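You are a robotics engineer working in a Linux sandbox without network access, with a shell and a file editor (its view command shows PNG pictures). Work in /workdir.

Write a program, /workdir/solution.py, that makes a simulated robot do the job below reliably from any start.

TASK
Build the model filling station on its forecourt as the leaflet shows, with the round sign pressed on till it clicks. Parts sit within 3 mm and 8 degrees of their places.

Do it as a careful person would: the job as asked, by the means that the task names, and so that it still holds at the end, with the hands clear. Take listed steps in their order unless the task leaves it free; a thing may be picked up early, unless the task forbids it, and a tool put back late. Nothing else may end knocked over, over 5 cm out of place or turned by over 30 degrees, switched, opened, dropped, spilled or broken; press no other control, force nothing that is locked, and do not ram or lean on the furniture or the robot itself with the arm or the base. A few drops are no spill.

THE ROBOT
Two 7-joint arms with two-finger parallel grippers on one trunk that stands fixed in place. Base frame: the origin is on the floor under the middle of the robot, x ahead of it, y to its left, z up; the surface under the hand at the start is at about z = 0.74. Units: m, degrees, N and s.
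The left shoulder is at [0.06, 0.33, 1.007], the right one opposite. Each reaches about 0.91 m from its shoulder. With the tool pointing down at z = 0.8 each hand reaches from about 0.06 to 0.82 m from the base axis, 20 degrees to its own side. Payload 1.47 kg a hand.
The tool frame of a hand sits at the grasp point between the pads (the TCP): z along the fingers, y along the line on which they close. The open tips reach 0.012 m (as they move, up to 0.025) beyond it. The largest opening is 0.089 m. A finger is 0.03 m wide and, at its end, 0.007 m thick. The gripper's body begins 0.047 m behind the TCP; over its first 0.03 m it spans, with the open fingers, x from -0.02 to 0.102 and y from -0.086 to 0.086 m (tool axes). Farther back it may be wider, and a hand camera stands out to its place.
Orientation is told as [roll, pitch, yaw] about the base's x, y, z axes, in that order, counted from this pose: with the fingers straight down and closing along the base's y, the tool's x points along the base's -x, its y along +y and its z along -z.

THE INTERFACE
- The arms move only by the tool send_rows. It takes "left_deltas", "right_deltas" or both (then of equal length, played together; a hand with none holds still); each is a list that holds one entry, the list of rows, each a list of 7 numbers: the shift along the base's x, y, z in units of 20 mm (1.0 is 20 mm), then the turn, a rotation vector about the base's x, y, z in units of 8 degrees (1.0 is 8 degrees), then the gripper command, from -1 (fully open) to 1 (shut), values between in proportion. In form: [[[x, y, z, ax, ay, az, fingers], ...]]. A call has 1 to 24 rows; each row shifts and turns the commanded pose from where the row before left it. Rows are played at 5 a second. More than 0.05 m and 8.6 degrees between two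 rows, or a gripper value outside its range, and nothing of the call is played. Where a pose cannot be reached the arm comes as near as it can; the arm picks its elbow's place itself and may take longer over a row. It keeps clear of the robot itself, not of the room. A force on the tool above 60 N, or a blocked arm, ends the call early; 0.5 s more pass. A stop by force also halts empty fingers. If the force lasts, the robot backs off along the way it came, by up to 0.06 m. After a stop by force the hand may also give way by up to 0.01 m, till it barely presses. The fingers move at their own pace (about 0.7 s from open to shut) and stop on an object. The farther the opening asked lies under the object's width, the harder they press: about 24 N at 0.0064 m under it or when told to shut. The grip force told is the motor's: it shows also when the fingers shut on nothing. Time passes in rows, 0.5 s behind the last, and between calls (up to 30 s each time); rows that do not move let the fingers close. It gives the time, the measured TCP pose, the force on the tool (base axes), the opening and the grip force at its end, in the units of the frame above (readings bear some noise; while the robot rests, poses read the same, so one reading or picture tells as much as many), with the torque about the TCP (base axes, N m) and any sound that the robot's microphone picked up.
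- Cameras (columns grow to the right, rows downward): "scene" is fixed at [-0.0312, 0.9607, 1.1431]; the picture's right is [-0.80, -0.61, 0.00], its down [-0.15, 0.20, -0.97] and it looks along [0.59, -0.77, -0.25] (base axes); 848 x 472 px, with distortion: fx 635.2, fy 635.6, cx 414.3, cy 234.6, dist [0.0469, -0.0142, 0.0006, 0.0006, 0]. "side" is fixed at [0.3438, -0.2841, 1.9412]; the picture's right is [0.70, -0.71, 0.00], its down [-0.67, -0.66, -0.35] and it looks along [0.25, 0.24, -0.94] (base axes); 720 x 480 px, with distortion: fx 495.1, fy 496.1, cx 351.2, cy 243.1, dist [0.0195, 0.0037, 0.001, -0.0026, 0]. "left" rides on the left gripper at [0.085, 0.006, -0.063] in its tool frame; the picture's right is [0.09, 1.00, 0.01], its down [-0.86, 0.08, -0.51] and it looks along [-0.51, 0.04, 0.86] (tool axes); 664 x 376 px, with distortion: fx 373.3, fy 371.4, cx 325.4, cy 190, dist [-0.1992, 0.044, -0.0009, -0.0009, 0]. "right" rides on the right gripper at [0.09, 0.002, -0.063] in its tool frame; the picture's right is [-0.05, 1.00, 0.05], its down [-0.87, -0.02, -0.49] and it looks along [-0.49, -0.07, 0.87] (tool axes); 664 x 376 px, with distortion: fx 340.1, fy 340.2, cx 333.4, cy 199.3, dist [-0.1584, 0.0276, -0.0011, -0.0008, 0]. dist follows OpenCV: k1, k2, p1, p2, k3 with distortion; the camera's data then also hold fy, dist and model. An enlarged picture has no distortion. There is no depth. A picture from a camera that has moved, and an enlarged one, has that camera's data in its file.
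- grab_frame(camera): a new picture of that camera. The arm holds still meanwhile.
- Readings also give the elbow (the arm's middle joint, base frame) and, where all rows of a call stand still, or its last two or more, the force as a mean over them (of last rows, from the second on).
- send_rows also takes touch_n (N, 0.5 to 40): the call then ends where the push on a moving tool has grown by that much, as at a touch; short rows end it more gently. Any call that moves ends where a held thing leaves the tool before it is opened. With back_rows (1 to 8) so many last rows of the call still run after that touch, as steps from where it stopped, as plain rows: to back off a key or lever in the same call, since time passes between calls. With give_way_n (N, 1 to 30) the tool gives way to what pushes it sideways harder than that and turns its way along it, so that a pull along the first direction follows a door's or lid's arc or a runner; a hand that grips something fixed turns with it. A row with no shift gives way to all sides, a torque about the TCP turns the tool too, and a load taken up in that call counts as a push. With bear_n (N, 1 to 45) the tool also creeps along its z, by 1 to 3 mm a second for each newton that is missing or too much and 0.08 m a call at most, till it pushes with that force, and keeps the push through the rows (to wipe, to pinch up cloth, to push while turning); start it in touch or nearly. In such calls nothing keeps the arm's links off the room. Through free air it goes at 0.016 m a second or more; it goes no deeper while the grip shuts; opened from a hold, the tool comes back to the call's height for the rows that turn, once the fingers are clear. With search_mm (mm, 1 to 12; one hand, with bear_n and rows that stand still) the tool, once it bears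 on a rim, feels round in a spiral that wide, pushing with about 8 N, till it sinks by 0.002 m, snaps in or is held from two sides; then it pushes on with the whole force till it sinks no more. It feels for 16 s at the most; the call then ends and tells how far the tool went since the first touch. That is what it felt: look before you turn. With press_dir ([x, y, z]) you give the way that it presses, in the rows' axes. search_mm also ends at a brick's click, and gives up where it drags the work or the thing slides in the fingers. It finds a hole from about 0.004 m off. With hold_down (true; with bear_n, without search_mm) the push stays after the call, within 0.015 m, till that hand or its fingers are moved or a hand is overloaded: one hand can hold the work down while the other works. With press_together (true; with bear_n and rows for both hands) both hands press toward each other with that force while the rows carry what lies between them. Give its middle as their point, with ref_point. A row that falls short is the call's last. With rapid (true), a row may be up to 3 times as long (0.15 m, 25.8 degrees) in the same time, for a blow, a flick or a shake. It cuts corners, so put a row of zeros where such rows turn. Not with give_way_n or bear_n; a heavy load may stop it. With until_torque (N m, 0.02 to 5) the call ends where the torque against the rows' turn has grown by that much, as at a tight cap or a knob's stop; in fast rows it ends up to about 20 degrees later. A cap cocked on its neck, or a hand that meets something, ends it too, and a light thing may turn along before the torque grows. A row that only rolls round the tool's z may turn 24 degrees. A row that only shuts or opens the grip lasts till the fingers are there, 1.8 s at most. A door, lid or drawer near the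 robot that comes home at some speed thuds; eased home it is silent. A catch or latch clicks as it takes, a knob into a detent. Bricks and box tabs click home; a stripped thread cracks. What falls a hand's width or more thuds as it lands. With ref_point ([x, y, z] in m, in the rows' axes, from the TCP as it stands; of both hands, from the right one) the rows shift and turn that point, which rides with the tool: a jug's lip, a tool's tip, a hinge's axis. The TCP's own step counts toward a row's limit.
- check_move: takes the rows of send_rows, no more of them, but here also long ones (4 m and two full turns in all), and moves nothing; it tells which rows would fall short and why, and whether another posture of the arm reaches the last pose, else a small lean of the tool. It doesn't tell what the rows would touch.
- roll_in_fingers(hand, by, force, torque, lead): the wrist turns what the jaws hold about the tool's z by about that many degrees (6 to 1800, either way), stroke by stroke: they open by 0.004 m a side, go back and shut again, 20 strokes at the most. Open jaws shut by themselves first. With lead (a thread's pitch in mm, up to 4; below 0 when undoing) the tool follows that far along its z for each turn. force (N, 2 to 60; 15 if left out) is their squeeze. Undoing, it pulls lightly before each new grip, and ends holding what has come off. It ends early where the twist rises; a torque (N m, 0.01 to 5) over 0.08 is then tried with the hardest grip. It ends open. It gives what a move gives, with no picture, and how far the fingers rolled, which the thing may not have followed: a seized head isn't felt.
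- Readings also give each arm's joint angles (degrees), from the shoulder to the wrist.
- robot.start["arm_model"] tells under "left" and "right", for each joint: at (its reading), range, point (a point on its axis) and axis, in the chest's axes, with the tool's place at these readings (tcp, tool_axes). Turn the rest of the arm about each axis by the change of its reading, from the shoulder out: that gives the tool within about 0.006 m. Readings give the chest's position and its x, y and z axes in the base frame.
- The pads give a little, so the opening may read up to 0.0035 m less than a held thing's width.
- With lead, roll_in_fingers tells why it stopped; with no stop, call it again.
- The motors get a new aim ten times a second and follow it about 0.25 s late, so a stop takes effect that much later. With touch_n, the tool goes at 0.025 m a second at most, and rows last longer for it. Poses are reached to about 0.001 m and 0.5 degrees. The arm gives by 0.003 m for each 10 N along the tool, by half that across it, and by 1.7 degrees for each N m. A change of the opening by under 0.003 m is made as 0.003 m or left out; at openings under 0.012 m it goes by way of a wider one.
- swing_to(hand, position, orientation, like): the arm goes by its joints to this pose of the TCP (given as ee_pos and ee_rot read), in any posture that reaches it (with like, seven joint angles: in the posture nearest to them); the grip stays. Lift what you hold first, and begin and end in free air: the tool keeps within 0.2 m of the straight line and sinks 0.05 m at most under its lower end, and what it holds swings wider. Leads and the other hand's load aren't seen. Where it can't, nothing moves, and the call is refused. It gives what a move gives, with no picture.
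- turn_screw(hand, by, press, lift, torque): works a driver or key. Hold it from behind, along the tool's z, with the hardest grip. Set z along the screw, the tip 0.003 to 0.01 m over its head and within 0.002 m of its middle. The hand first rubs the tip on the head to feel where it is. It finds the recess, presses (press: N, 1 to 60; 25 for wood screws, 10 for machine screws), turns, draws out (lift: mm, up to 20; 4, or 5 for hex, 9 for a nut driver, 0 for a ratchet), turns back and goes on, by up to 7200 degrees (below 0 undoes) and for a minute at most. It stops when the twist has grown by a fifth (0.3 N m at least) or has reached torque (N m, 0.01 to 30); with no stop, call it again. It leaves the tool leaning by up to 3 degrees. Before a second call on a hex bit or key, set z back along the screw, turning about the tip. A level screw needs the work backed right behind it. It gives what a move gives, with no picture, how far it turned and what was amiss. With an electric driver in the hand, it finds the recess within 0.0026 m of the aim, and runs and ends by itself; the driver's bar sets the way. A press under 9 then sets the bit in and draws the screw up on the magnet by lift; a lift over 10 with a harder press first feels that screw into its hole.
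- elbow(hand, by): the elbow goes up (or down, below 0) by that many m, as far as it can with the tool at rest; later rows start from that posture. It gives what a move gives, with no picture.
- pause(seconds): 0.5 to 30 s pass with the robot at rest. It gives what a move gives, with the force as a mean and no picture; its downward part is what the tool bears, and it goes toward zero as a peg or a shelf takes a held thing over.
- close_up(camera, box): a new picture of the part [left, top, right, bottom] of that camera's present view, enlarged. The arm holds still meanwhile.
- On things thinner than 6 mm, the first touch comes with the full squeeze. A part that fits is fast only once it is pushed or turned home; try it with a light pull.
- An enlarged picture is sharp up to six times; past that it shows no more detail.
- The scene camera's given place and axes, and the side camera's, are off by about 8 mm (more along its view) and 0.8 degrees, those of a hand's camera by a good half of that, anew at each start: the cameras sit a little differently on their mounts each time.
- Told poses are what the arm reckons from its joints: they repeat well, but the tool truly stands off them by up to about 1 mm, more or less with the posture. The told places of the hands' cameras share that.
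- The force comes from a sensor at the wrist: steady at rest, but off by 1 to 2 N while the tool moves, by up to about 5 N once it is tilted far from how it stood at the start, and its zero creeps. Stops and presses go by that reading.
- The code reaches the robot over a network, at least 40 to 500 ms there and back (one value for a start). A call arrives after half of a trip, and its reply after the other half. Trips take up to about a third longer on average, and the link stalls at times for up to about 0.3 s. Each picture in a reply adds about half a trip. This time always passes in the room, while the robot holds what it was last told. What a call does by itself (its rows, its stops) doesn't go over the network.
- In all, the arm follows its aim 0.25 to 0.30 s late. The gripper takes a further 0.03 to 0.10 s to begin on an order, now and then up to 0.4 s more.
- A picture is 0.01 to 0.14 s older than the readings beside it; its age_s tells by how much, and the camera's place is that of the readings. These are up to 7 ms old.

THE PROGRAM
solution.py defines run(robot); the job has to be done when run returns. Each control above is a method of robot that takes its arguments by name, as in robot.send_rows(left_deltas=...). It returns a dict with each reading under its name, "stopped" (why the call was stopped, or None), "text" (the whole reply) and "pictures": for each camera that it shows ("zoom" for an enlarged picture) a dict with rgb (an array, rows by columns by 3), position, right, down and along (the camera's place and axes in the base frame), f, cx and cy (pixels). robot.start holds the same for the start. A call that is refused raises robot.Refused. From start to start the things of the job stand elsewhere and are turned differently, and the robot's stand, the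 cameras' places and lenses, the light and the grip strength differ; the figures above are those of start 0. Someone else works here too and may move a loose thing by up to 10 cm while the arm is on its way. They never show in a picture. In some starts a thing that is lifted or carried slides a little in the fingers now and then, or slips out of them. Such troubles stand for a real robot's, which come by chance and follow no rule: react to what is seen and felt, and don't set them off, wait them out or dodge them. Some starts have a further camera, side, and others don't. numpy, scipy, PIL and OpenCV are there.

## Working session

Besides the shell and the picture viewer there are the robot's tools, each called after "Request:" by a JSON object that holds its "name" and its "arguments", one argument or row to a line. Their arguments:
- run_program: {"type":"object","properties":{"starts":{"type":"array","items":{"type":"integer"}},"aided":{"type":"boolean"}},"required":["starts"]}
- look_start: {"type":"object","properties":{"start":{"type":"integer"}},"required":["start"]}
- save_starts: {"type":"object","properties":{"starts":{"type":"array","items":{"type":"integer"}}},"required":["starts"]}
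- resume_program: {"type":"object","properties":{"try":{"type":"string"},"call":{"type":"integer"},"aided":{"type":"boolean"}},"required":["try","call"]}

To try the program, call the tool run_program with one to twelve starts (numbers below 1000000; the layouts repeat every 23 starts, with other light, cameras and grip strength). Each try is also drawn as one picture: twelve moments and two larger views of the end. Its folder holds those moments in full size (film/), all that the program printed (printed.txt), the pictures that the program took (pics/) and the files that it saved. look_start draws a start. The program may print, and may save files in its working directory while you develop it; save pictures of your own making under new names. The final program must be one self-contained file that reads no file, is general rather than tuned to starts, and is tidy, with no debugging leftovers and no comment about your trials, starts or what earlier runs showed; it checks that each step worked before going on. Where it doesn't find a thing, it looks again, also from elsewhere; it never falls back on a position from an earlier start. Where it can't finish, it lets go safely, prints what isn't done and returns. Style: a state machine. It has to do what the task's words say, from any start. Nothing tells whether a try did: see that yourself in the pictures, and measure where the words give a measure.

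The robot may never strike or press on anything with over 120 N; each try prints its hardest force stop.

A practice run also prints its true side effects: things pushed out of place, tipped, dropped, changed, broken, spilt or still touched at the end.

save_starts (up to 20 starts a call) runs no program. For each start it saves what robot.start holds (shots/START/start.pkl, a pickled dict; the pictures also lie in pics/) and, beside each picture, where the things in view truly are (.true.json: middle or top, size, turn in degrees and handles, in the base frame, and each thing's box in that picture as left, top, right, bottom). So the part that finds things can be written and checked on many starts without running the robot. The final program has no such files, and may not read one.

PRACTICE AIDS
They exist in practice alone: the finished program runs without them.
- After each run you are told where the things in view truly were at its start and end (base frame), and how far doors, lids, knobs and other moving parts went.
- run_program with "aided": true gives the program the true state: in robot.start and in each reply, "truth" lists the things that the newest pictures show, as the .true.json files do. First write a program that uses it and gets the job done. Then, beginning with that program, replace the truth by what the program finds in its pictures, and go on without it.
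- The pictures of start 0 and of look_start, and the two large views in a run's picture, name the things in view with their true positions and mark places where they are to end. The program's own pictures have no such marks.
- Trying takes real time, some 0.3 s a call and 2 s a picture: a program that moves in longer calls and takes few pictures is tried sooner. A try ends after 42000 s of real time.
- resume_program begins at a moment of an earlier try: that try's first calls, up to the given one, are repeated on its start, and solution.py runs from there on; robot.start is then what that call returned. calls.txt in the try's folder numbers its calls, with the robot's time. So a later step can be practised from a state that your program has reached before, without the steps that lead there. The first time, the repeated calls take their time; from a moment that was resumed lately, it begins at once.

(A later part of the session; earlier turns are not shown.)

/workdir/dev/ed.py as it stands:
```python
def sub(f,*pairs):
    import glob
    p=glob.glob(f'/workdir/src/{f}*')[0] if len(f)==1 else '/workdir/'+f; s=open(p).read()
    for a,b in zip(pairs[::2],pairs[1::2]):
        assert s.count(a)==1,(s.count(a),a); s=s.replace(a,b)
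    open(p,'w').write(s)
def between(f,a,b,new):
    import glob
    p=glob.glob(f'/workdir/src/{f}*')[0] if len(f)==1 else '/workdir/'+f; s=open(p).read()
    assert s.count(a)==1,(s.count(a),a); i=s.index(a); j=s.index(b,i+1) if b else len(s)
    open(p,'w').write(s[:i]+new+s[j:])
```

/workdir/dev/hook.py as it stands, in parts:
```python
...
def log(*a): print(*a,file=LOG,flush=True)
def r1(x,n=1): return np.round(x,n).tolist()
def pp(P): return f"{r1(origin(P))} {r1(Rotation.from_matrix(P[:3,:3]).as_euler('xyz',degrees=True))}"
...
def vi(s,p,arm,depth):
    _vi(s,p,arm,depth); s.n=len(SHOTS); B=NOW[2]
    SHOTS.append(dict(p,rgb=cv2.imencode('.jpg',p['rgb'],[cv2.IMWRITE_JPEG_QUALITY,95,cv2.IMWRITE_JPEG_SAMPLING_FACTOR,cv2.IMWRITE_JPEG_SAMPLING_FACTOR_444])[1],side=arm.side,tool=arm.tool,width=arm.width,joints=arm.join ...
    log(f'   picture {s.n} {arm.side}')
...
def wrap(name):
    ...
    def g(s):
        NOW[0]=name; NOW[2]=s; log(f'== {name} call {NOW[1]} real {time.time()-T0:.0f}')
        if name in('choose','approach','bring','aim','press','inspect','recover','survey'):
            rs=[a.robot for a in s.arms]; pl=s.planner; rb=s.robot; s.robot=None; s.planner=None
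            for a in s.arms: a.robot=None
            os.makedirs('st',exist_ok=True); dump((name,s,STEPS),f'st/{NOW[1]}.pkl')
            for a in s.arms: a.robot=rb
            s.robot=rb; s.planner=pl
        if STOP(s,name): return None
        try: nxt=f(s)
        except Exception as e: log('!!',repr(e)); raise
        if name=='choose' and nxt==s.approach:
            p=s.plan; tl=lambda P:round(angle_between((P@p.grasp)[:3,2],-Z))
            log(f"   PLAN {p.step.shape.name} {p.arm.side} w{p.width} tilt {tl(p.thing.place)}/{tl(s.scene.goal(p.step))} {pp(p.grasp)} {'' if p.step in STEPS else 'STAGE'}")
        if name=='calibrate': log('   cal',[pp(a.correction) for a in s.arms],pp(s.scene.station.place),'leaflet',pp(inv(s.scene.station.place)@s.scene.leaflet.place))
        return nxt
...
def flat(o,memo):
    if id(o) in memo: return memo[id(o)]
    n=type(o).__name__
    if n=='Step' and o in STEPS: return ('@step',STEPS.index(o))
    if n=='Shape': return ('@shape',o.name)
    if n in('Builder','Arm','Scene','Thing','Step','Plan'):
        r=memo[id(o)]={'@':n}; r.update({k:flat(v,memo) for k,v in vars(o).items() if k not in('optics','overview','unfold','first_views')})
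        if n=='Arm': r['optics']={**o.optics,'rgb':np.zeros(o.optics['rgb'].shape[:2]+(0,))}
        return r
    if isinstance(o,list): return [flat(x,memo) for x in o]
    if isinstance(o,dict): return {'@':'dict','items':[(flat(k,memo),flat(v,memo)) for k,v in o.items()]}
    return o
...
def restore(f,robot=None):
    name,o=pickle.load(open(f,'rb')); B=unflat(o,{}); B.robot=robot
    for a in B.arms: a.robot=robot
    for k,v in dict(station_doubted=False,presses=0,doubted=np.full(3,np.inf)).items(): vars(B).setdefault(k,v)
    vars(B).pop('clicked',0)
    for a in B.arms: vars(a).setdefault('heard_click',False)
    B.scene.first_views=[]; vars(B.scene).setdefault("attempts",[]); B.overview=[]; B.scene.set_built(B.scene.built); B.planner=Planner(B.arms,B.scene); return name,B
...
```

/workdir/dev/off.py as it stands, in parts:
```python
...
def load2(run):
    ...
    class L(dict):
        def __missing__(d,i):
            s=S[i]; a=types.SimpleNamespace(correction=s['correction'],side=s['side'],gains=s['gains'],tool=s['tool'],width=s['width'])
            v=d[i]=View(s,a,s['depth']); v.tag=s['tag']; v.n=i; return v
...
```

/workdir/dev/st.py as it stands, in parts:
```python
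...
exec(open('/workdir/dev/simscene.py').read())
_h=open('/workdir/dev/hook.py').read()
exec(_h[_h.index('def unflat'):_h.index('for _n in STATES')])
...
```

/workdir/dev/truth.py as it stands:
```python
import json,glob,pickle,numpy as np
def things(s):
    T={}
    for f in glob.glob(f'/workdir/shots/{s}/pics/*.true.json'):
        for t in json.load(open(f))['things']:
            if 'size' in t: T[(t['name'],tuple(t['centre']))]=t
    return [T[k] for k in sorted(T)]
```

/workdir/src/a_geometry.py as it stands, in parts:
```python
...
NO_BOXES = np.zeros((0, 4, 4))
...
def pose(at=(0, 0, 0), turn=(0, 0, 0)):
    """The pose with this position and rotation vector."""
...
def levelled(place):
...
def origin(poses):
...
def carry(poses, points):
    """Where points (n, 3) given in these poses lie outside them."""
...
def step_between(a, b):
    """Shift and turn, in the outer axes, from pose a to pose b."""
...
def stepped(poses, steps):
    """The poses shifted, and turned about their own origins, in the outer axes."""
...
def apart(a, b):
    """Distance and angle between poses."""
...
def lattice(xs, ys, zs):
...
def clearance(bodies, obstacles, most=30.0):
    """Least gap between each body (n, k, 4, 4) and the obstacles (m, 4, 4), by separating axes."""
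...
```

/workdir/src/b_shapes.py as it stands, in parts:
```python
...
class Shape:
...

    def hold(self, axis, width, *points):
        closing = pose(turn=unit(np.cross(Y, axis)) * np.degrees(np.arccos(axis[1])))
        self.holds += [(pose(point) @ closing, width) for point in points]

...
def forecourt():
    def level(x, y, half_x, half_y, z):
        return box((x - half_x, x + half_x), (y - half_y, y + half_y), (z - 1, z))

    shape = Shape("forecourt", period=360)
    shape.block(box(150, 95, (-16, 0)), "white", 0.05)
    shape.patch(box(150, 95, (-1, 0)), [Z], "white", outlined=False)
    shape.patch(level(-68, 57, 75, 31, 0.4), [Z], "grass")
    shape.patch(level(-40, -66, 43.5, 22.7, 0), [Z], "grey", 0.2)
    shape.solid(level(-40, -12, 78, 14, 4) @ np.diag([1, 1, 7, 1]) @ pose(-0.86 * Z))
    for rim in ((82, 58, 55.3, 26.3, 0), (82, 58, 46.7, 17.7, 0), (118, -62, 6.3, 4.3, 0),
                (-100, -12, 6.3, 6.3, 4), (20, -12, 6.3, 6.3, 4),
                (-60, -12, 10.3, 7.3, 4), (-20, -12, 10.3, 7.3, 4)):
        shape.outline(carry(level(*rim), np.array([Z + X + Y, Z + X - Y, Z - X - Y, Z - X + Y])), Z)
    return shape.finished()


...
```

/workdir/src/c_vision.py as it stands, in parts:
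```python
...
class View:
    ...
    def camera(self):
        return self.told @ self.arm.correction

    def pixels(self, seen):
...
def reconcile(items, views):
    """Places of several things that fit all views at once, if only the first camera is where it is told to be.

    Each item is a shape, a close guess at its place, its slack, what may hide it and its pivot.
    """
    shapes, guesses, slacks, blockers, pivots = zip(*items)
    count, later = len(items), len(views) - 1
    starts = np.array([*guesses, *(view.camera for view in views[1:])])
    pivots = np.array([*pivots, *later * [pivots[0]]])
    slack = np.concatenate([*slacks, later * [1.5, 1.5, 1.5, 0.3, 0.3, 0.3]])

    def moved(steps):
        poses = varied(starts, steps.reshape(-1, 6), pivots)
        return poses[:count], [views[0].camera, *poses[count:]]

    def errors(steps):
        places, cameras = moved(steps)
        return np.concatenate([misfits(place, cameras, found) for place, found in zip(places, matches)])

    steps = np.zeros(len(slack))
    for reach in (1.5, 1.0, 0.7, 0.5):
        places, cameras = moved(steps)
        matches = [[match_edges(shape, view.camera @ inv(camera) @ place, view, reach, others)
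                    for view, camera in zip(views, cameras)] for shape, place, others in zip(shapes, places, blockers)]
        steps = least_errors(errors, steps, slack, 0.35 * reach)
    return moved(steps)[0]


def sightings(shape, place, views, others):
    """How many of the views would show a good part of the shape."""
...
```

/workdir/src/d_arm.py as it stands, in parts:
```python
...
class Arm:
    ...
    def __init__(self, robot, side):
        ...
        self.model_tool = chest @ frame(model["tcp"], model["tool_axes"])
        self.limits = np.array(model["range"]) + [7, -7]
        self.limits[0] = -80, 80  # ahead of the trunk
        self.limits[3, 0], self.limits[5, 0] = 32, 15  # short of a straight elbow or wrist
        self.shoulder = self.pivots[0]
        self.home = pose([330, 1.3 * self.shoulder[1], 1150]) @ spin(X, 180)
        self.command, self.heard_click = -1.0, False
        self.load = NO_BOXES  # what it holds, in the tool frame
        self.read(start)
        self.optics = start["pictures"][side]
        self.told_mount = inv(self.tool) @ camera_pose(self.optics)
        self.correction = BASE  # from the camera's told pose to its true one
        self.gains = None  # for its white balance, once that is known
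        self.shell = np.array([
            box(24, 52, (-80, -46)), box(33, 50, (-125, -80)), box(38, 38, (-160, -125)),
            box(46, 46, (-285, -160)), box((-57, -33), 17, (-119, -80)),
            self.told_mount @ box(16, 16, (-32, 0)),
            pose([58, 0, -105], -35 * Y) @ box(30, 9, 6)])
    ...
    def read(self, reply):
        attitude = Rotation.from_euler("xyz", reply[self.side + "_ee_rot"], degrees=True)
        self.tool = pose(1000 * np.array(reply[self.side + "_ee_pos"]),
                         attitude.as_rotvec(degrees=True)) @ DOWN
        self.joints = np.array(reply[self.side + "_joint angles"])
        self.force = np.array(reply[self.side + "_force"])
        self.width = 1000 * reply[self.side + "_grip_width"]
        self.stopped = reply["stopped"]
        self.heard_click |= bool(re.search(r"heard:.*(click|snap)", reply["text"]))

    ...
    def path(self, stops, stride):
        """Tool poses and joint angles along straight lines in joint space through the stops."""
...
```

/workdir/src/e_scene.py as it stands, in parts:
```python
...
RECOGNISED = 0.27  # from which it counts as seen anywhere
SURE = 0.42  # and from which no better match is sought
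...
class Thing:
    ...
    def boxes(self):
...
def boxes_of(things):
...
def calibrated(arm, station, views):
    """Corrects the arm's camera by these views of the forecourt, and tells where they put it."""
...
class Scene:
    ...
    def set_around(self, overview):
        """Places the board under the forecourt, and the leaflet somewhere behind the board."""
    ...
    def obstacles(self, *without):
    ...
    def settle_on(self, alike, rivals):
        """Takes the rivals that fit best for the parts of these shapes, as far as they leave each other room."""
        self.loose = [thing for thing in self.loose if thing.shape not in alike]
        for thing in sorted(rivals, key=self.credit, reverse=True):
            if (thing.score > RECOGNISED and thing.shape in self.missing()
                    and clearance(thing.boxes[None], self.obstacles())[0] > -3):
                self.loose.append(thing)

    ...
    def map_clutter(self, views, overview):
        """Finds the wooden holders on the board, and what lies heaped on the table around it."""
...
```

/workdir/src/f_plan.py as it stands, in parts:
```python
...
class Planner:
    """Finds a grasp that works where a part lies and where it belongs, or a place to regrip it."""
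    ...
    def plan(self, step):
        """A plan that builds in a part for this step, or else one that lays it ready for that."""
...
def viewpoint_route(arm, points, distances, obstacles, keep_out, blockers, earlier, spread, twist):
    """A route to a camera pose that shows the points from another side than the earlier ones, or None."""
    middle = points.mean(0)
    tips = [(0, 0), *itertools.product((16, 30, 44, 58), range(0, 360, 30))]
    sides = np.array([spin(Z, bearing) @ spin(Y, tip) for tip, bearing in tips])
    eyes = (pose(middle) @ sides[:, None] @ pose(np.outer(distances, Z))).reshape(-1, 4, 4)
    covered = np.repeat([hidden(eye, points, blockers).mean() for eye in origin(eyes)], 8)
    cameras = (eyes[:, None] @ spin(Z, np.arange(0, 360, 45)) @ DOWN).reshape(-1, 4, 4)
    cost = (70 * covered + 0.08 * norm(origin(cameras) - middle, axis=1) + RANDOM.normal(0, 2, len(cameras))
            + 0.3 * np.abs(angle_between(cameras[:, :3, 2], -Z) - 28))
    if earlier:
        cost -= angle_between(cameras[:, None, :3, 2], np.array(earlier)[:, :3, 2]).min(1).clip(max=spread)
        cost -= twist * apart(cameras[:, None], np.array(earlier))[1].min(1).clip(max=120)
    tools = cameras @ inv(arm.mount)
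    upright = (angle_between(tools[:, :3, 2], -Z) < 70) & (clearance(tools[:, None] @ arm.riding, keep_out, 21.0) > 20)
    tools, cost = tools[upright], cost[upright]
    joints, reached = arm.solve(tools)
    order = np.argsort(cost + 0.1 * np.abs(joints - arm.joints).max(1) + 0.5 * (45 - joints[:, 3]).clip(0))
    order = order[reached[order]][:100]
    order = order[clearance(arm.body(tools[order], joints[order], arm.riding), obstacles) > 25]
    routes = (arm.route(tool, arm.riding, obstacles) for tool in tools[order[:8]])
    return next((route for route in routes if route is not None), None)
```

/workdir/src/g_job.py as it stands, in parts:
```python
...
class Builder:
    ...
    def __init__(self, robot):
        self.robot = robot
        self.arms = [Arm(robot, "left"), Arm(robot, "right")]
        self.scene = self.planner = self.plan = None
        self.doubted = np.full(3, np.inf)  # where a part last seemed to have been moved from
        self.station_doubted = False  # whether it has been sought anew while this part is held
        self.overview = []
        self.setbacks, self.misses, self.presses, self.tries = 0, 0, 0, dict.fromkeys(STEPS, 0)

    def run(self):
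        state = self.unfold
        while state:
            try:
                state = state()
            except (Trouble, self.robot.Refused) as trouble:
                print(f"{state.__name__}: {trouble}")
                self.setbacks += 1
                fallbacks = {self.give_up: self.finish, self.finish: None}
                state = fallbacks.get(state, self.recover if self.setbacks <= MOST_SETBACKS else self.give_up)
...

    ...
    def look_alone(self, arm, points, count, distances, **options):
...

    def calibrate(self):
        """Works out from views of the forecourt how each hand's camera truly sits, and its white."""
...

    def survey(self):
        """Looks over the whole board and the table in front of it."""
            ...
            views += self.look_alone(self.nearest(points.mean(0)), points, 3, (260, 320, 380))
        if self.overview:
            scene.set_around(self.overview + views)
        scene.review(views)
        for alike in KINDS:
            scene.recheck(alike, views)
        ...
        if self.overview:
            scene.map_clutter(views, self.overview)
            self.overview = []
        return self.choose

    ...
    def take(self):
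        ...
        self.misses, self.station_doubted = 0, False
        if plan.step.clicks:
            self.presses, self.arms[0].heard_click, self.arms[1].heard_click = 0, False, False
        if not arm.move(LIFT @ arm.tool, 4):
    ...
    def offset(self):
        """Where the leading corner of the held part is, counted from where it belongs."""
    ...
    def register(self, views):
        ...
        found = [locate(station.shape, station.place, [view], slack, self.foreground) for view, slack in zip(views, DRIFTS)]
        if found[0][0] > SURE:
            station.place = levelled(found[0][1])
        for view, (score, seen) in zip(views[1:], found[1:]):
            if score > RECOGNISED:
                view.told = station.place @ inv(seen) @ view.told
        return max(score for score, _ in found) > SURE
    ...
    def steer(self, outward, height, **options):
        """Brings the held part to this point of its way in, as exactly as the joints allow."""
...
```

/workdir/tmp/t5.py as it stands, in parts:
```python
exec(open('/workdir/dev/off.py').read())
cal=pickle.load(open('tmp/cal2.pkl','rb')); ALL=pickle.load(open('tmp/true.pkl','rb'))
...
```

View /workdir/tmp/m.png

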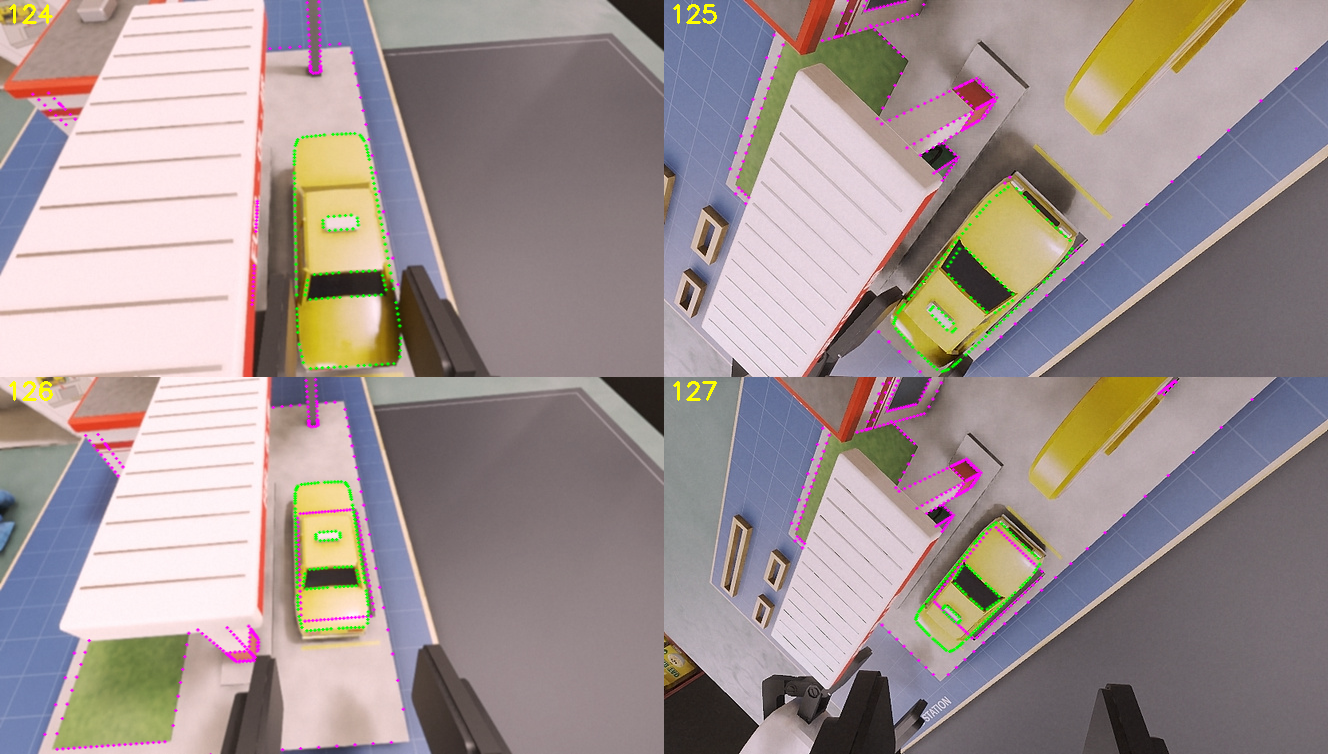

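```bash
cd /workdir && python3 - <<'EOF'
import sys; sys.path.insert(0,'dev')
from ed import *
sub('f','''        cost -= twist * apart(cameras[:, None], np.array(earlier))[1].min(1).clip(max=120)
''','''        turns = np.stack(np.broadcast_arrays(cameras, *earlier), axis=1)[..., :3, :3]
        variety = np.linalg.svd((turns - turns.mean(1, keepdims=True)).reshape(len(turns), -1, 3), compute_uv=False)
        cost -= twist * (variety @ [0.1, 0.1, 1])  # the camera's mount shows only in turns about all its axes
''')
sub('d','''        self.read(start)
        self.optics''','''        self.offset = 0 * Z  # from its told positions to those on which both arms agree
        self.read(start)
        self.optics''','''np.array(reply[self.side + "_ee_pos"]),''','''np.array(reply[self.side + "_ee_pos"]) + self.offset,''')
sub('c','''        return self.told @ self.arm.correction
''','''        return pose(self.arm.offset) @ self.told @ self.arm.correction
''','''    for reach in (1.5, 1.0, 0.7, 0.5):''','''    for reach in (2.0, 1.5, 1.0, 0.7, 0.5):''')
sub('g','''view.told = station.place @ inv(seen) @ view.told''','''view.told = view.told @ inv(view.camera @ inv(view.arm.correction)) @ station.place @ inv(seen) @ view.camera @ inv(view.arm.correction)''')
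sub('g','''view.told = view.told @ inv(view.camera @ inv(view.arm.correction)) @ station.place @ inv(seen) @ view.camera @ inv(view.arm.correction)''','''view.told = station.place @ inv(seen) @ view.told''')
between('g','    def calibrate(','    def survey','''    def agree(self, views):
        """Corrects both cameras by these views, and both arms so that they put the forecourt in one place."""
        station = self.scene.station
        views = [view for view in views if sightings(station.shape, station.place, [view], NO_BOXES)]
        places = [calibrated(arm, station, [view for view in views if view.arm is arm]) for arm in self.arms]
        station.place = levelled(stepped(places[0], step_between(*places) / 2))
        for arm, place in zip(self.arms, places):
            shift = (origin(station.place) - origin(place)).clip(-1.2, 1.2)
            arm.offset, arm.tool = arm.offset + shift, pose(shift) @ arm.tool

    def calibrate(self):
        """Works out from views of the forecourt how each hand's camera truly sits, and its white."""
        top = carry(self.scene.station.place, lattice([-140, 0, 140], [-85, 85], [6]))
        self.close_views = [view for arm in self.arms[::-1]
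                            for view in self.look_alone(arm, top, 5, (260, 320, 380), spread=55, twist=80)]
        self.agree(self.close_views)
        self.scene.set_around(self.overview + self.close_views)
        self.planner = Planner(self.arms, self.scene)
        return self.survey

''')
sub('g','''        if self.overview:
            scene.set_around(self.overview + views)
''','''        if self.overview:
            self.agree(self.close_views + views)
            scene.set_around(self.overview + views)
''','''            scene.map_clutter(views, self.overview)
            self.overview = []
''','''            scene.map_clutter(views, self.overview + self.close_views)
            self.overview, self.close_views = [], []
''','''        self.overview = []
        self.setbacks,''','''        self.overview, self.close_views = [], []  # kept till the first survey is done
        self.setbacks,''',
'''        if plan.step.clicks:
            self.presses''','''        if plan.step.clicks and norm(self.offset()) < 15:
            return self.straighten
        if plan.step.clicks:
            self.presses''','''    def hold(self''','''    def straighten(self):
        """Moves the sign sideways till the pole under it stands upright."""
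        self.steer(0, self.offset()[2], touch_n=4)
        return self.let_go

    def hold(self''','''        if found[0][0] > SURE:
''','''        if found[0][0] > RECOGNISED:
''','''            except (Trouble, self.robot.Refused) as trouble:''','''            except Exception as trouble:''')
sub('e','clearance(thing.boxes[None], self.obstacles())[0] > -3','clearance(thing.boxes[None], boxes_of(self.loose))[0] > -3')
sub('b','''(-60, -12, 10.3, 7.3, 4), (-20, -12, 10.3, 7.3, 4)):''','''(-60, -12, 10.3, 7.3, 4), (-20, -12, 10.3, 7.3, 4), (-100, -66, 1.1, 23, 0), (20, -66, 1.1, 23, 0)):''')
sub('dev/hook.py','correction=arm.correction,','correction=arm.correction,offset=arm.offset,',"except Exception as e: log('!!',repr(e)); raise","""except Exception as e:
            log('!!',repr(e))
            if not isinstance(e,(Trouble,s.robot.Refused)): log(traceback.format_exc()); print('BUG',traceback.format_exc()[-300:])
            raise""","'overview','unfold',","'overview','close_views','unfold',","vars(a).setdefault('heard_click',False)","vars(a).setdefault('heard_click',False); vars(a).setdefault('offset',0*Z)",
"if name=='calibrate': log('   cal',[pp(a.correction) for a in s.arms],","if name in('calibrate','survey'): log('   offsets',r1(s.arms[0].offset)); log('   cal',[pp(a.correction) for a in s.arms],")
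sub('dev/off.py',"a=types.SimpleNamespace(correction=s['correction'],","a=types.SimpleNamespace(offset=s.get('offset',0*Z),correction=s['correction'],")
EOF
cat > dev/sum.sh <<'EOF'
#!/bin/bash
# sum.sh run : unusual events per start
for d in /workdir/runs/$(printf %03d $1)_start*; do echo -n "${d##*_}: "; awk '/PLAN/{p=$2} /^== (missed|find_st|inspect|straighten)/{printf "%s@%s(%s) ",$2,$4,p} /STAGE/{printf "stage(%s) ",$2} /^!!/{printf "!!(%s) ",p}' $d/log.txt; echo; done
EOF
chmod +x dev/sum.sh; dev/sum.sh 34; for s in 53 37; do python3 dev/moved.py 34 $s | tr ';' '\n' | grep -E "surv|appr"; done; grep -B6 -m1 "== inspect" runs/034_start41/log.txt | grep locate
```

```text
start29: missed@225(long) missed@238(long) missed@482(column) inspect@633(sign) !!(sign) 
start35: inspect@561(taxi) !!(taxi) 
start37: missed@502(canopy) missed@511(canopy) inspect@523(canopy) !!(sign) stage(taxi) inspect@744(taxi) 
start41: stage(red) inspect@544(canopy) stage(taxi) inspect@821(taxi) 
start48: stage(long) stage(shop) inspect@539(canopy) inspect@685(taxi) 
start53: inspect@451(canopy) stage(sign) stage(sign) stage(taxi) !!(taxi) stage(taxi) inspect@753(taxi) 
 140surv#648 model taxi [-1.  7.  0.] 12
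 134surv#601 round sign [-10.  43.   0.] 46
 165appr#710 model taxi [-10.  86.  -4.] -18
   locate forecourt [118] 0.34 [-0.0, 0.0, -0.1] [0.0, 0.0, -0.1]
   locate forecourt [119] 0.41 [-0.2, 1.0, 2.3] [0.1, 0.0, -0.2]
```

```bash
cd /workdir && ls && wc -l src/*
```

```text
dev
pics
runs
shots
solution.py
src
start0
tmp
   159 src/a_geometry.py
   334 src/b_shapes.py
   284 src/c_vision.py
   277 src/d_arm.py
   258 src/e_scene.py
   230 src/f_plan.py
   480 src/g_job.py
  2022 total
```

```bash
cd /workdir && cat src/g_job.py
```

```text
# ---------------------------------------------------------------------------- the job

MOST_SETBACKS = 20
MOST_TRIES = 9  # at one step of the leaflet
DOWNWARD = [0, 0, -1]
# How far from its known place the working hand's camera, and the other one, may show the station.
DRIFTS = (1.2, 1.2, 0.4, 0.01, 0.01, 0.3), (2, 2, 1.5, 0.15, 0.15, 0.6)


class Builder:
    """The state machine: each state does one step of the job and returns the next state."""

    def __init__(self, robot):
        self.robot = robot
        self.arms = [Arm(robot, "left"), Arm(robot, "right")]
        self.scene = self.planner = self.plan = None
        self.doubted = np.full(3, np.inf)  # where a part last seemed to have been moved from
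        self.station_doubted = False  # whether it has been sought anew while this part is held
        self.overview, self.close_views = [], []  # kept till the first survey is done
        self.setbacks, self.misses, self.presses, self.tries = 0, 0, 0, dict.fromkeys(STEPS, 0)

    def run(self):
        state = self.unfold
        while state:
            try:
                state = state()
            except Exception as trouble:
                print(f"{state.__name__}: {trouble}")
                self.setbacks += 1
                fallbacks = {self.give_up: self.finish, self.finish: None}
                state = fallbacks.get(state, self.recover if self.setbacks <= MOST_SETBACKS else self.give_up)
        undone = [step.shape.name for step in STEPS if not self.scene or step not in self.scene.built]
        undone += ["click of the sign"] * (not self.clicked)
        print("Not done: " + ", ".join(undone) if undone else "The filling station is built.")

    @property
    def clicked(self):
        return any(arm.heard_click for arm in self.arms)

    # ---- moving and looking

    def other(self, arm):
        return self.arms[arm is self.arms[0]]

    def nearest(self, point):
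        return min(self.arms, key=lambda arm: norm(arm.shoulder - point))

    def surroundings(self, arm):
        if self.scene is None:
            return np.concatenate([[box((200, 2000), 2000, (0, TABLE_HEIGHT + 275))], self.other(arm).boxes])
        return np.concatenate([self.scene.obstacles(), self.scene.clutter, self.scene.floor, self.other(arm).boxes])

    def travel(self, arm, goal):
        arm.drive(arm.route(goal, arm.riding, self.surroundings(arm)))

    def park(self, arm):
        if max(apart(arm.tool, arm.home)) > 10:
            self.travel(arm, arm.home)

    def look(self, arm, points, count, distances, earlier=(), spread=45, twist=0.0, enlarged=False):
        """Up to so many views of the points from different sides."""
        other, views = self.other(arm), []
        withdrawn = pose(rotate(other.tool, origin(HOVER))) @ other.boxes
        obstacles = np.concatenate([self.surroundings(arm), grown(other.boxes, 30), grown(withdrawn, 15)])
        blockers = np.concatenate([self.scene.obstacles(), other.boxes])
        blockers = blockers[[not inside(points.mean(0)[None], piece[None])[0] for piece in blockers]]
        for _ in range(count):
            cameras = [*earlier, *(view.camera for view in views)]
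            route = viewpoint_route(arm, points, distances, obstacles, self.scene.crowded, blockers, cameras, spread, twist)
            if route is not None:
                arm.drive(route)
                views.append(arm.picture(points, enlarged))
        return views

    def look_alone(self, arm, points, count, distances, **options):
        self.park(self.other(arm))
        views = self.look(arm, points, count, distances, **options)
        if len(views) < 2:
            raise Trouble("there is no place to look from")
        return views

    def look_over_station(self, arm=None):
        """Views of the station, by which it is placed anew and rid of the parts that are not in their places."""
        scene = self.scene
        points = carry(scene.station.place, lattice([-110, 0, 120], [-70, 0, 70], [110]))
        views = self.look_alone(arm or self.nearest(points.mean(0)), points - 70 * Z, 4, (300, 350, 400), spread=60)
        scene.relocate(views)
        scene.audit(views)
        return views

    # ---- getting to know the scene

    def unfold(self):
        for arm in self.arms:
            arm.move(pose(Z * max(0, origin(arm.home)[2] - origin(arm.tool)[2])) @ arm.tool)
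        for arm in self.arms:
            arm.unfold()
        return self.orient

    def orient(self):
        """Finds the forecourt, its board and the leaflet from high above."""
        self.overview = []
        for arm in self.arms:
            self.park(self.other(arm))
            side = np.sign(arm.shoulder[1])
            for at, roll in (((530, 220 * side, 1280), 90 * side - 90), ((600, 130 * side, 1260), -90)):
                at = at + min(self.setbacks, 1) * RANDOM.uniform((-70, -30, 0), (0, 30, 0))
                self.travel(arm, pose(at, roll * Z) @ spin(X, 180) @ inv(arm.mount))
                self.overview.append(arm.picture(np.array([[at[0], at[1], TABLE_HEIGHT]])))
        self.scene = Scene(self.overview)
        return self.calibrate

    def agree(self, views):
        """Corrects both cameras by these views, and both arms so that they put the forecourt in one place."""
        station = self.scene.station
        views = [view for view in views if sightings(station.shape, station.place, [view], NO_BOXES)]
        places = [calibrated(arm, station, [view for view in views if view.arm is arm]) for arm in self.arms]
        station.place = levelled(stepped(places[0], step_between(*places) / 2))
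        for arm, place in zip(self.arms, places):
            shift = (origin(station.place) - origin(place)).clip(-1.2, 1.2)
            arm.offset, arm.tool = arm.offset + shift, pose(shift) @ arm.tool

    def calibrate(self):
        """Works out from views of the forecourt how each hand's camera truly sits, and its white."""
        top = carry(self.scene.station.place, lattice([-140, 0, 140], [-85, 85], [6]))
        self.close_views = [view for arm in self.arms[::-1]
                            for view in self.look_alone(arm, top, 5, (260, 320, 380), spread=55, twist=80)]
        self.agree(self.close_views)
        self.scene.set_around(self.overview + self.close_views)
        self.planner = Planner(self.arms, self.scene)
        return self.survey

    def survey(self):
        """Looks over the whole board and the table in front of it."""
        scene, views = self.scene, []
        spots = [(-265, 100), (-265, -120), (265, 100), (265, -120)]
        if self.setbacks:
            views = self.look_over_station()
            spots = spots + RANDOM.uniform(-60, 60, (4, 2))
        patches = [carry(scene.station.place, lattice([x - 60, x, x + 60], [y - 60, y, y + 60], [20])) for x, y in spots]
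        for points in sorted(patches, key=lambda points: self.nearest(points.mean(0)).side):
            views += self.look_alone(self.nearest(points.mean(0)), points, 3, (260, 320, 380))
        if self.overview:
            self.agree(self.close_views + views)
            scene.set_around(self.overview + views)
        scene.review(views)
        for alike in KINDS:
            scene.recheck(alike, views)
        if self.setbacks and scene.missing():
            scene.review(views, scene.missing())
        if self.overview:
            scene.map_clutter(views, self.overview + self.close_views)
            self.overview, self.close_views = [], []
        return self.choose

    # ---- one step of the leaflet

    def choose(self):
        """Has a close look at the next part and its neighbours, and plans how to take it."""
        scene = self.scene
        step = next((step for step in STEPS if step not in scene.built), None)
        if any(done.clicks for done in scene.built) and not self.clicked and self.presses < 2:
            return self.press
        if step is None:
            return self.inspect
        self.tries[step] += 1
        if self.tries[step] > MOST_TRIES:
            return self.give_up
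        for looked in (False, True):
            things = [thing for thing in scene.loose if thing.shape is step.shape]
            if not things:
                raise Trouble(f"the {step.shape.name} is not to be seen")
            if not looked:
                points = carry(things[0].place, step.shape.spots[:30, 0] + step.shape.spots[:30, 1])
                scene.review(self.look_alone(self.nearest(things[0].middle), points, 3, (210, 260, 320, 400)), [step.shape])
        scene.attempts += [replace(thing) for thing in things]
        self.plan = self.planner.plan(step)
        return self.approach

    def approach(self):
        """Brings the open hand over the part, and makes sure that it is still there."""
        arm, thing = self.plan.arm, self.plan.thing
        self.park(self.other(arm))
        arm.grip(opened(self.plan.width))
        self.travel(arm, self.plan.take @ HOVER)
        views, others = [arm.picture(thing.middle[None])], self.scene.obstacles(thing)
        if sightings(thing.shape, thing.place, views, others):
            score, place = locate(thing.shape, thing.place, views, (2, 2, 0.3, 0.2, 0.2, 2), others)
            distance, angle = apart(place, thing.place)
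            if score > 0.45 * thing.score and distance < 4 and angle < 7:
                thing.place = place
            elif norm(thing.middle - self.doubted) > 3:
                self.doubted = thing.middle
                return self.choose
        return self.take

    def take(self):
        plan, arm, thing = self.plan, self.plan.arm, self.plan.thing
        arm.move(plan.take @ HOVER)
        if not arm.move(plan.take, 4, touch_n=4) and apart(arm.tool, plan.take)[0] > 2.5:
            raise Trouble(f"the hand met something on its way to the {thing.shape.name}")
        arm.settle(plan.take, 0.7)
        arm.grip(0)
        if not -4 < arm.width - plan.width < 8:
            raise Trouble(f"the {thing.shape.name} is not between the fingers")
        self.scene.loose.remove(thing)
        self.scene.attempts.clear()
        self.hold(plan.grasp @ leaning(plan.lean / 2, plan.width))
        self.misses, self.station_doubted = 0, False
        if plan.step.clicks and norm(self.offset()) < 15:
            return self.straighten
        if plan.step.clicks:
            self.presses, self.arms[0].heard_click, self.arms[1].heard_click = 0, False, False
        if not arm.move(LIFT @ arm.tool, 4):
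            raise Trouble(arm.stopped)
        return self.bring

    def straighten(self):
        """Moves the sign sideways till the pole under it stands upright."""
        self.steer(0, self.offset()[2], touch_n=4)
        return self.let_go

    def hold(self, grasp):
        """Notes how the part sits in the fingers, if it is still there."""
        plan = self.plan
        plan.arm.load = NO_BOXES
        if plan.arm.width < 3.5:
            raise Trouble(f"the {plan.thing.shape.name} has slipped out")
        plan.grasp, plan.width = grasp, plan.arm.width
        plan.arm.load = inv(grasp) @ plan.thing.shape.solids

    @property
    def carried(self):
        """The pose of the held part."""
        return self.plan.arm.tool @ inv(self.plan.grasp)

    def offset(self):
        """Where the leading corner of the held part is, counted from where it belongs."""
        step = self.plan.step
        return carry(inv(self.scene.goal(step)) @ self.carried, step.corner)[0] - step.corner

    def tool_at(self, outward, height, lean=1.0):
        """Where the tool is with the held part on its way into its seat."""
        step = self.plan.step
        return self.scene.goal(step) @ step.entering(outward, height, lean) @ self.plan.grasp

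    def bring(self):
        self.park(self.other(self.plan.arm))
        self.travel(self.plan.arm, self.tool_at(10, self.plan.step.depth + WAITING))
        return self.aim

    def second_view(self, earlier):
        """What the free hand sees of the held part and of the station under it."""
        step, helper = self.plan.step, self.other(self.plan.arm)
        part = carry(self.carried, step.shape.spots[:40, 0] + step.shape.spots[:40, 1])
        around = (origin(step.goal) + lattice([-90, 0, 90], [-70, 0, 70], [0])).clip((-150, -95, 6), (150, 95, 6))
        points = np.concatenate([part, carry(self.scene.station.place, around)])
        return self.look(helper, points, 1, (280, 350, 430), [earlier], 70, enlarged=True)

    @property
    def foreground(self):
        """What may hide the station."""
        return np.concatenate([self.plan.arm.boxes, boxes_of(self.scene.loose)])

    def register(self, views):
        """Makes the views agree on the station, as the first of them places it; tells whether they show it."""
        station = self.scene.station
        found = [locate(station.shape, station.place, [view], slack, self.foreground) for view, slack in zip(views, DRIFTS)]
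        if found[0][0] > RECOGNISED:
            station.place = levelled(found[0][1])
        for view, (score, seen) in zip(views[1:], found[1:]):
            if score > RECOGNISED:
                view.told = station.place @ inv(seen) @ view.told
        return max(score for score, _ in found) > SURE

    def find_in_hand(self, views):
        """Where the views show the held part, even if it has slid or turned in the fingers or is back to front."""
        plan, arm, shape = self.plan, self.plan.arm, self.plan.thing.shape
        others = np.concatenate([self.scene.obstacles(), arm.tool @ arm.hand(arm.width + 2)])
        pads, play = arm.tool @ pose((fingertip(arm.width) - 8) * Z), shape.play + abs(plan.lean) / 2

        def fit(slide, turn, guess=self.carried):
            slack = (slide, 0.5, slide, play, 1.5 * slide, play)
            score, place = locate(shape, varied(guess, np.r_[0, 0, 0, turn * Y], pads), views, slack, others, pads)
            return score * (1 - 0.02 * slide - 0.002 * abs(turn)), place

        found = [fit(1.5, 0), fit(7, 0)]
        if len(shape.twins) == 1:
            found.append(fit(7, 0, self.carried @ spin(Z, 180)))
        if max(score for score, _ in found) < SURE:
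            found += [fit(7, turn) for turn in range(-75, 76, 15)]
        score, place = max(found, key=lambda pair: pair[0])
        if score < GLIMPSED:
            raise Trouble(f"the {shape.name} is not to be seen in the hand")
        return shape, place, (1, 0.3, 1, play, 1, play), others, pads

    def aim(self):
        """Measures how the part sits in the fingers and where its seat is."""
        plan, arm, scene = self.plan, self.plan.arm, self.scene
        self.hold(plan.grasp)
        seat = origin(scene.goal(plan.step))
        views = [arm.picture(seat[None])]
        views += self.second_view(views[0].camera)
        if plan.step not in STEPS:
            place, = reconcile([self.find_in_hand(views)], views)
        elif self.register(views) or self.station_doubted:
            below = scene.station.shape, scene.station.place, DRIFTS[0], self.foreground, pose(seat)
            station, place = reconcile([below, self.find_in_hand(views)], views)
            scene.station.place = levelled(station)
        else:
            return self.find_station
        self.hold(inv(place) @ arm.tool)
        distance, angle = apart(place, self.tool_at(10, plan.step.depth + WAITING) @ inv(plan.grasp))
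        if distance < 7 and angle < 4:
            return self.lean_in if any(plan.step.lead) else self.lower
        if not self.planner.puts(plan, arm.tool):
            self.plan = self.planner.aside(plan)
        return self.bring

    def find_station(self):
        """Has the free hand look whether the station has been moved."""
        self.station_doubted = True
        self.look_over_station(self.other(self.plan.arm))
        return self.bring

    def steer(self, outward, height, **options):
        """Brings the held part to this point of its way in, as exactly as the joints allow."""
        arm, tool = self.plan.arm, self.tool_at(outward, height)
        if arm.move(tool, 1.5, 1.5, **options):
            arm.settle(tool, 0.45, carry(inv(self.plan.grasp), self.plan.step.corner))

    def sink(self, height, force, stride=1.0):
        """Lowers the held part to this height over its place, or till it bears with this force."""
        arm = self.plan.arm
        if self.offset()[2] > height:
            arm.move(pose((height - self.offset()[2]) * Z) @ arm.tool, stride, touch_n=force)
        self.hold(self.plan.grasp)

    def lean_in(self):
        """Dips one corner into the socket, slides it home and stands the part up."""
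        arm, step = self.plan.arm, self.plan.step
        arm.move(self.tool_at(6, step.depth + 2.5), 4, 2)
        self.steer(-1.4 - 0.5 * self.misses, step.depth + 2.5, touch_n=2.5)
        self.sink(step.depth - 3, 2, 0.7)
        for beyond in (0.8, 1.6, 2.4):
            slide = rotate(self.scene.goal(step), (beyond * step.side - self.offset()) * [1, 1, 0])
            arm.follow(pose(np.outer(np.minimum(np.arange(1, 14) / 10, 1), slide)) @ arm.tool,
                       bear_n=3, give_way_n=2, press_dir=DOWNWARD)
            if self.offset()[2] < step.depth - 4.5:
                across = rotate(self.scene.goal(step), self.offset().clip(-1, 1) * np.abs(step.side))
                arm.move(pose(across) @ self.tool_at(0, self.offset()[2] + 0.5, lean=0), swing=1.5)
                return self.seat
        return self.missed

    def lower(self):
        self.steer(0, self.plan.step.depth + 3, touch_n=4)
        return self.seat

    def seat(self):
        """Presses the part down, giving way to the sides, till it is at the bottom of its seat."""
        arm, step = self.plan.arm, self.plan.step
        self.sink(-3 if step.depth else -12, 3.5)
        if self.offset()[2] > 1.3 and step.depth:
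            arm.follow(np.tile(arm.tool, (8, 1, 1)), bear_n=7, give_way_n=1.5, press_dir=DOWNWARD)
        if self.offset()[2] > step.proud and step.depth:
            return self.missed
        return self.let_go

    def missed(self):
        """Draws the part out again."""
        arm, step = self.plan.arm, self.plan.step
        arm.move(pose(Z * (step.depth + WAITING - self.offset()[2])) @ arm.tool, 3)
        arm.move(self.tool_at(10, step.depth + WAITING), 4, 2)
        return self.retry

    def retry(self):
        """Aims anew, or sets the held part aside to take it with another grasp."""
        self.misses += 1
        if self.misses >= 3:
            self.misses, self.plan = 0, self.planner.aside(self.plan)
        return self.aim if norm(self.offset()) < 100 else self.bring

    def let_go(self):
        arm, thing = self.plan.arm, self.plan.thing
        arm.grip(opened(self.plan.width))
        arm.load = NO_BOXES
        arm.move(arm.tool @ HOVER, 5)
        if self.plan.step in STEPS:
            return self.check
        thing.place = self.scene.goal(self.plan.step)
        self.scene.loose.insert(0, thing)
        return self.choose

    def check(self):
        """Makes sure that the part stands in its place."""
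        arm, step, scene, helper = self.plan.arm, self.plan.step, self.scene, self.other(self.plan.arm)
        views = [arm.picture(origin(scene.goal(step))[None])]
        if max(apart(helper.tool, helper.home)) > 10:
            views.append(helper.picture(corners(grown(scene.goal(step) @ step.shape.solids, 45)), True))
        placed = self.register(views) and scene.examine(step, views, arm.boxes)[0]
        scene.set_built(scene.built + [step])
        return self.choose if placed else self.inspect

    def press(self):
        """Presses on the top of the sign with shut fingers, ever harder, till it clicks."""
        step = next(step for step in STEPS if step.clicks)
        top = carry(self.scene.goal(step), step.shape.corners[:, 2].max() * Z)[0]
        arm, tool = self.planner.pressing(top)
        self.park(self.other(arm))
        arm.grip(0)
        self.travel(arm, tool)
        arm.settle(tool, 0.6)
        arm.move(pose(-18 * Z) @ arm.tool, 1.5, touch_n=3)
        if origin(tool)[2] - origin(arm.tool)[2] > 16:
            raise Trouble("the sign is not on its pole")

        def bear(force):
            back = (origin(tool) - origin(arm.tool)) * [1, 1, 0]  # the arm bends aside under the load
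            arm.follow(pose(np.linspace(0, back, 9)[1:]) @ arm.tool, bear_n=force, press_dir=DOWNWARD)

        self.presses += 1
        for force in (6, 10, 14, 18, 23, 28, 34, 40, 45):
            bear(force)
            if self.clicked:
                break
        for force in np.linspace(force, 1, force // 8 + 2)[1:]:
            bear(float(force))
        arm.move(pose(25 * Z) @ arm.tool, 4)
        if not self.clicked:
            raise Trouble("the sign does not click")
        return self.choose

    def inspect(self):
        """Looks whether the parts that were built in are still in their places."""
        self.look_over_station()
        return self.finish if len(self.scene.built) == len(STEPS) else self.choose

    def finish(self):
        for arm in self.arms:
            self.withdraw(arm)

    # ---- when something goes wrong

    def withdraw(self, arm):
        """Opens the fingers and goes home, backing out first if the hand is hemmed in."""
        if arm.command == 1:
            arm.grip(opened(arm.width))
        for back in (arm.tool @ HOVER, pose(60 * Z) @ arm.tool @ HOVER):
            if not arm.route(arm.home, arm.riding, self.surroundings(arm)):
                arm.move(back, 5, touch_n=8)
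        self.park(arm)

    def recover(self):
        """Gets the hands clear and looks at everything anew; a part that is still held is measured again."""
        if self.planner is None:
            self.scene = None
            return self.orient
        if self.plan and len(self.plan.arm.load):
            self.plan.arm.grip(0)
            if self.plan.arm.width > 3.5:
                return self.retry
            self.plan.arm.load = NO_BOXES
        for arm in sorted(self.arms, key=lambda arm: -origin(arm.tool)[2]):
            self.withdraw(arm)
        return self.survey

    def give_up(self):
        """Sets down what is still held."""
        if self.plan and len(self.plan.arm.load):
            with contextlib.suppress(Trouble, self.robot.Refused):
                self.plan = self.planner.aside(self.plan)
                self.bring()
            self.plan.arm.move(pose(-300 * Z) @ self.plan.arm.tool, 3, touch_n=3.5)
        return self.finish


def run(robot):
    Builder(robot).run()
```

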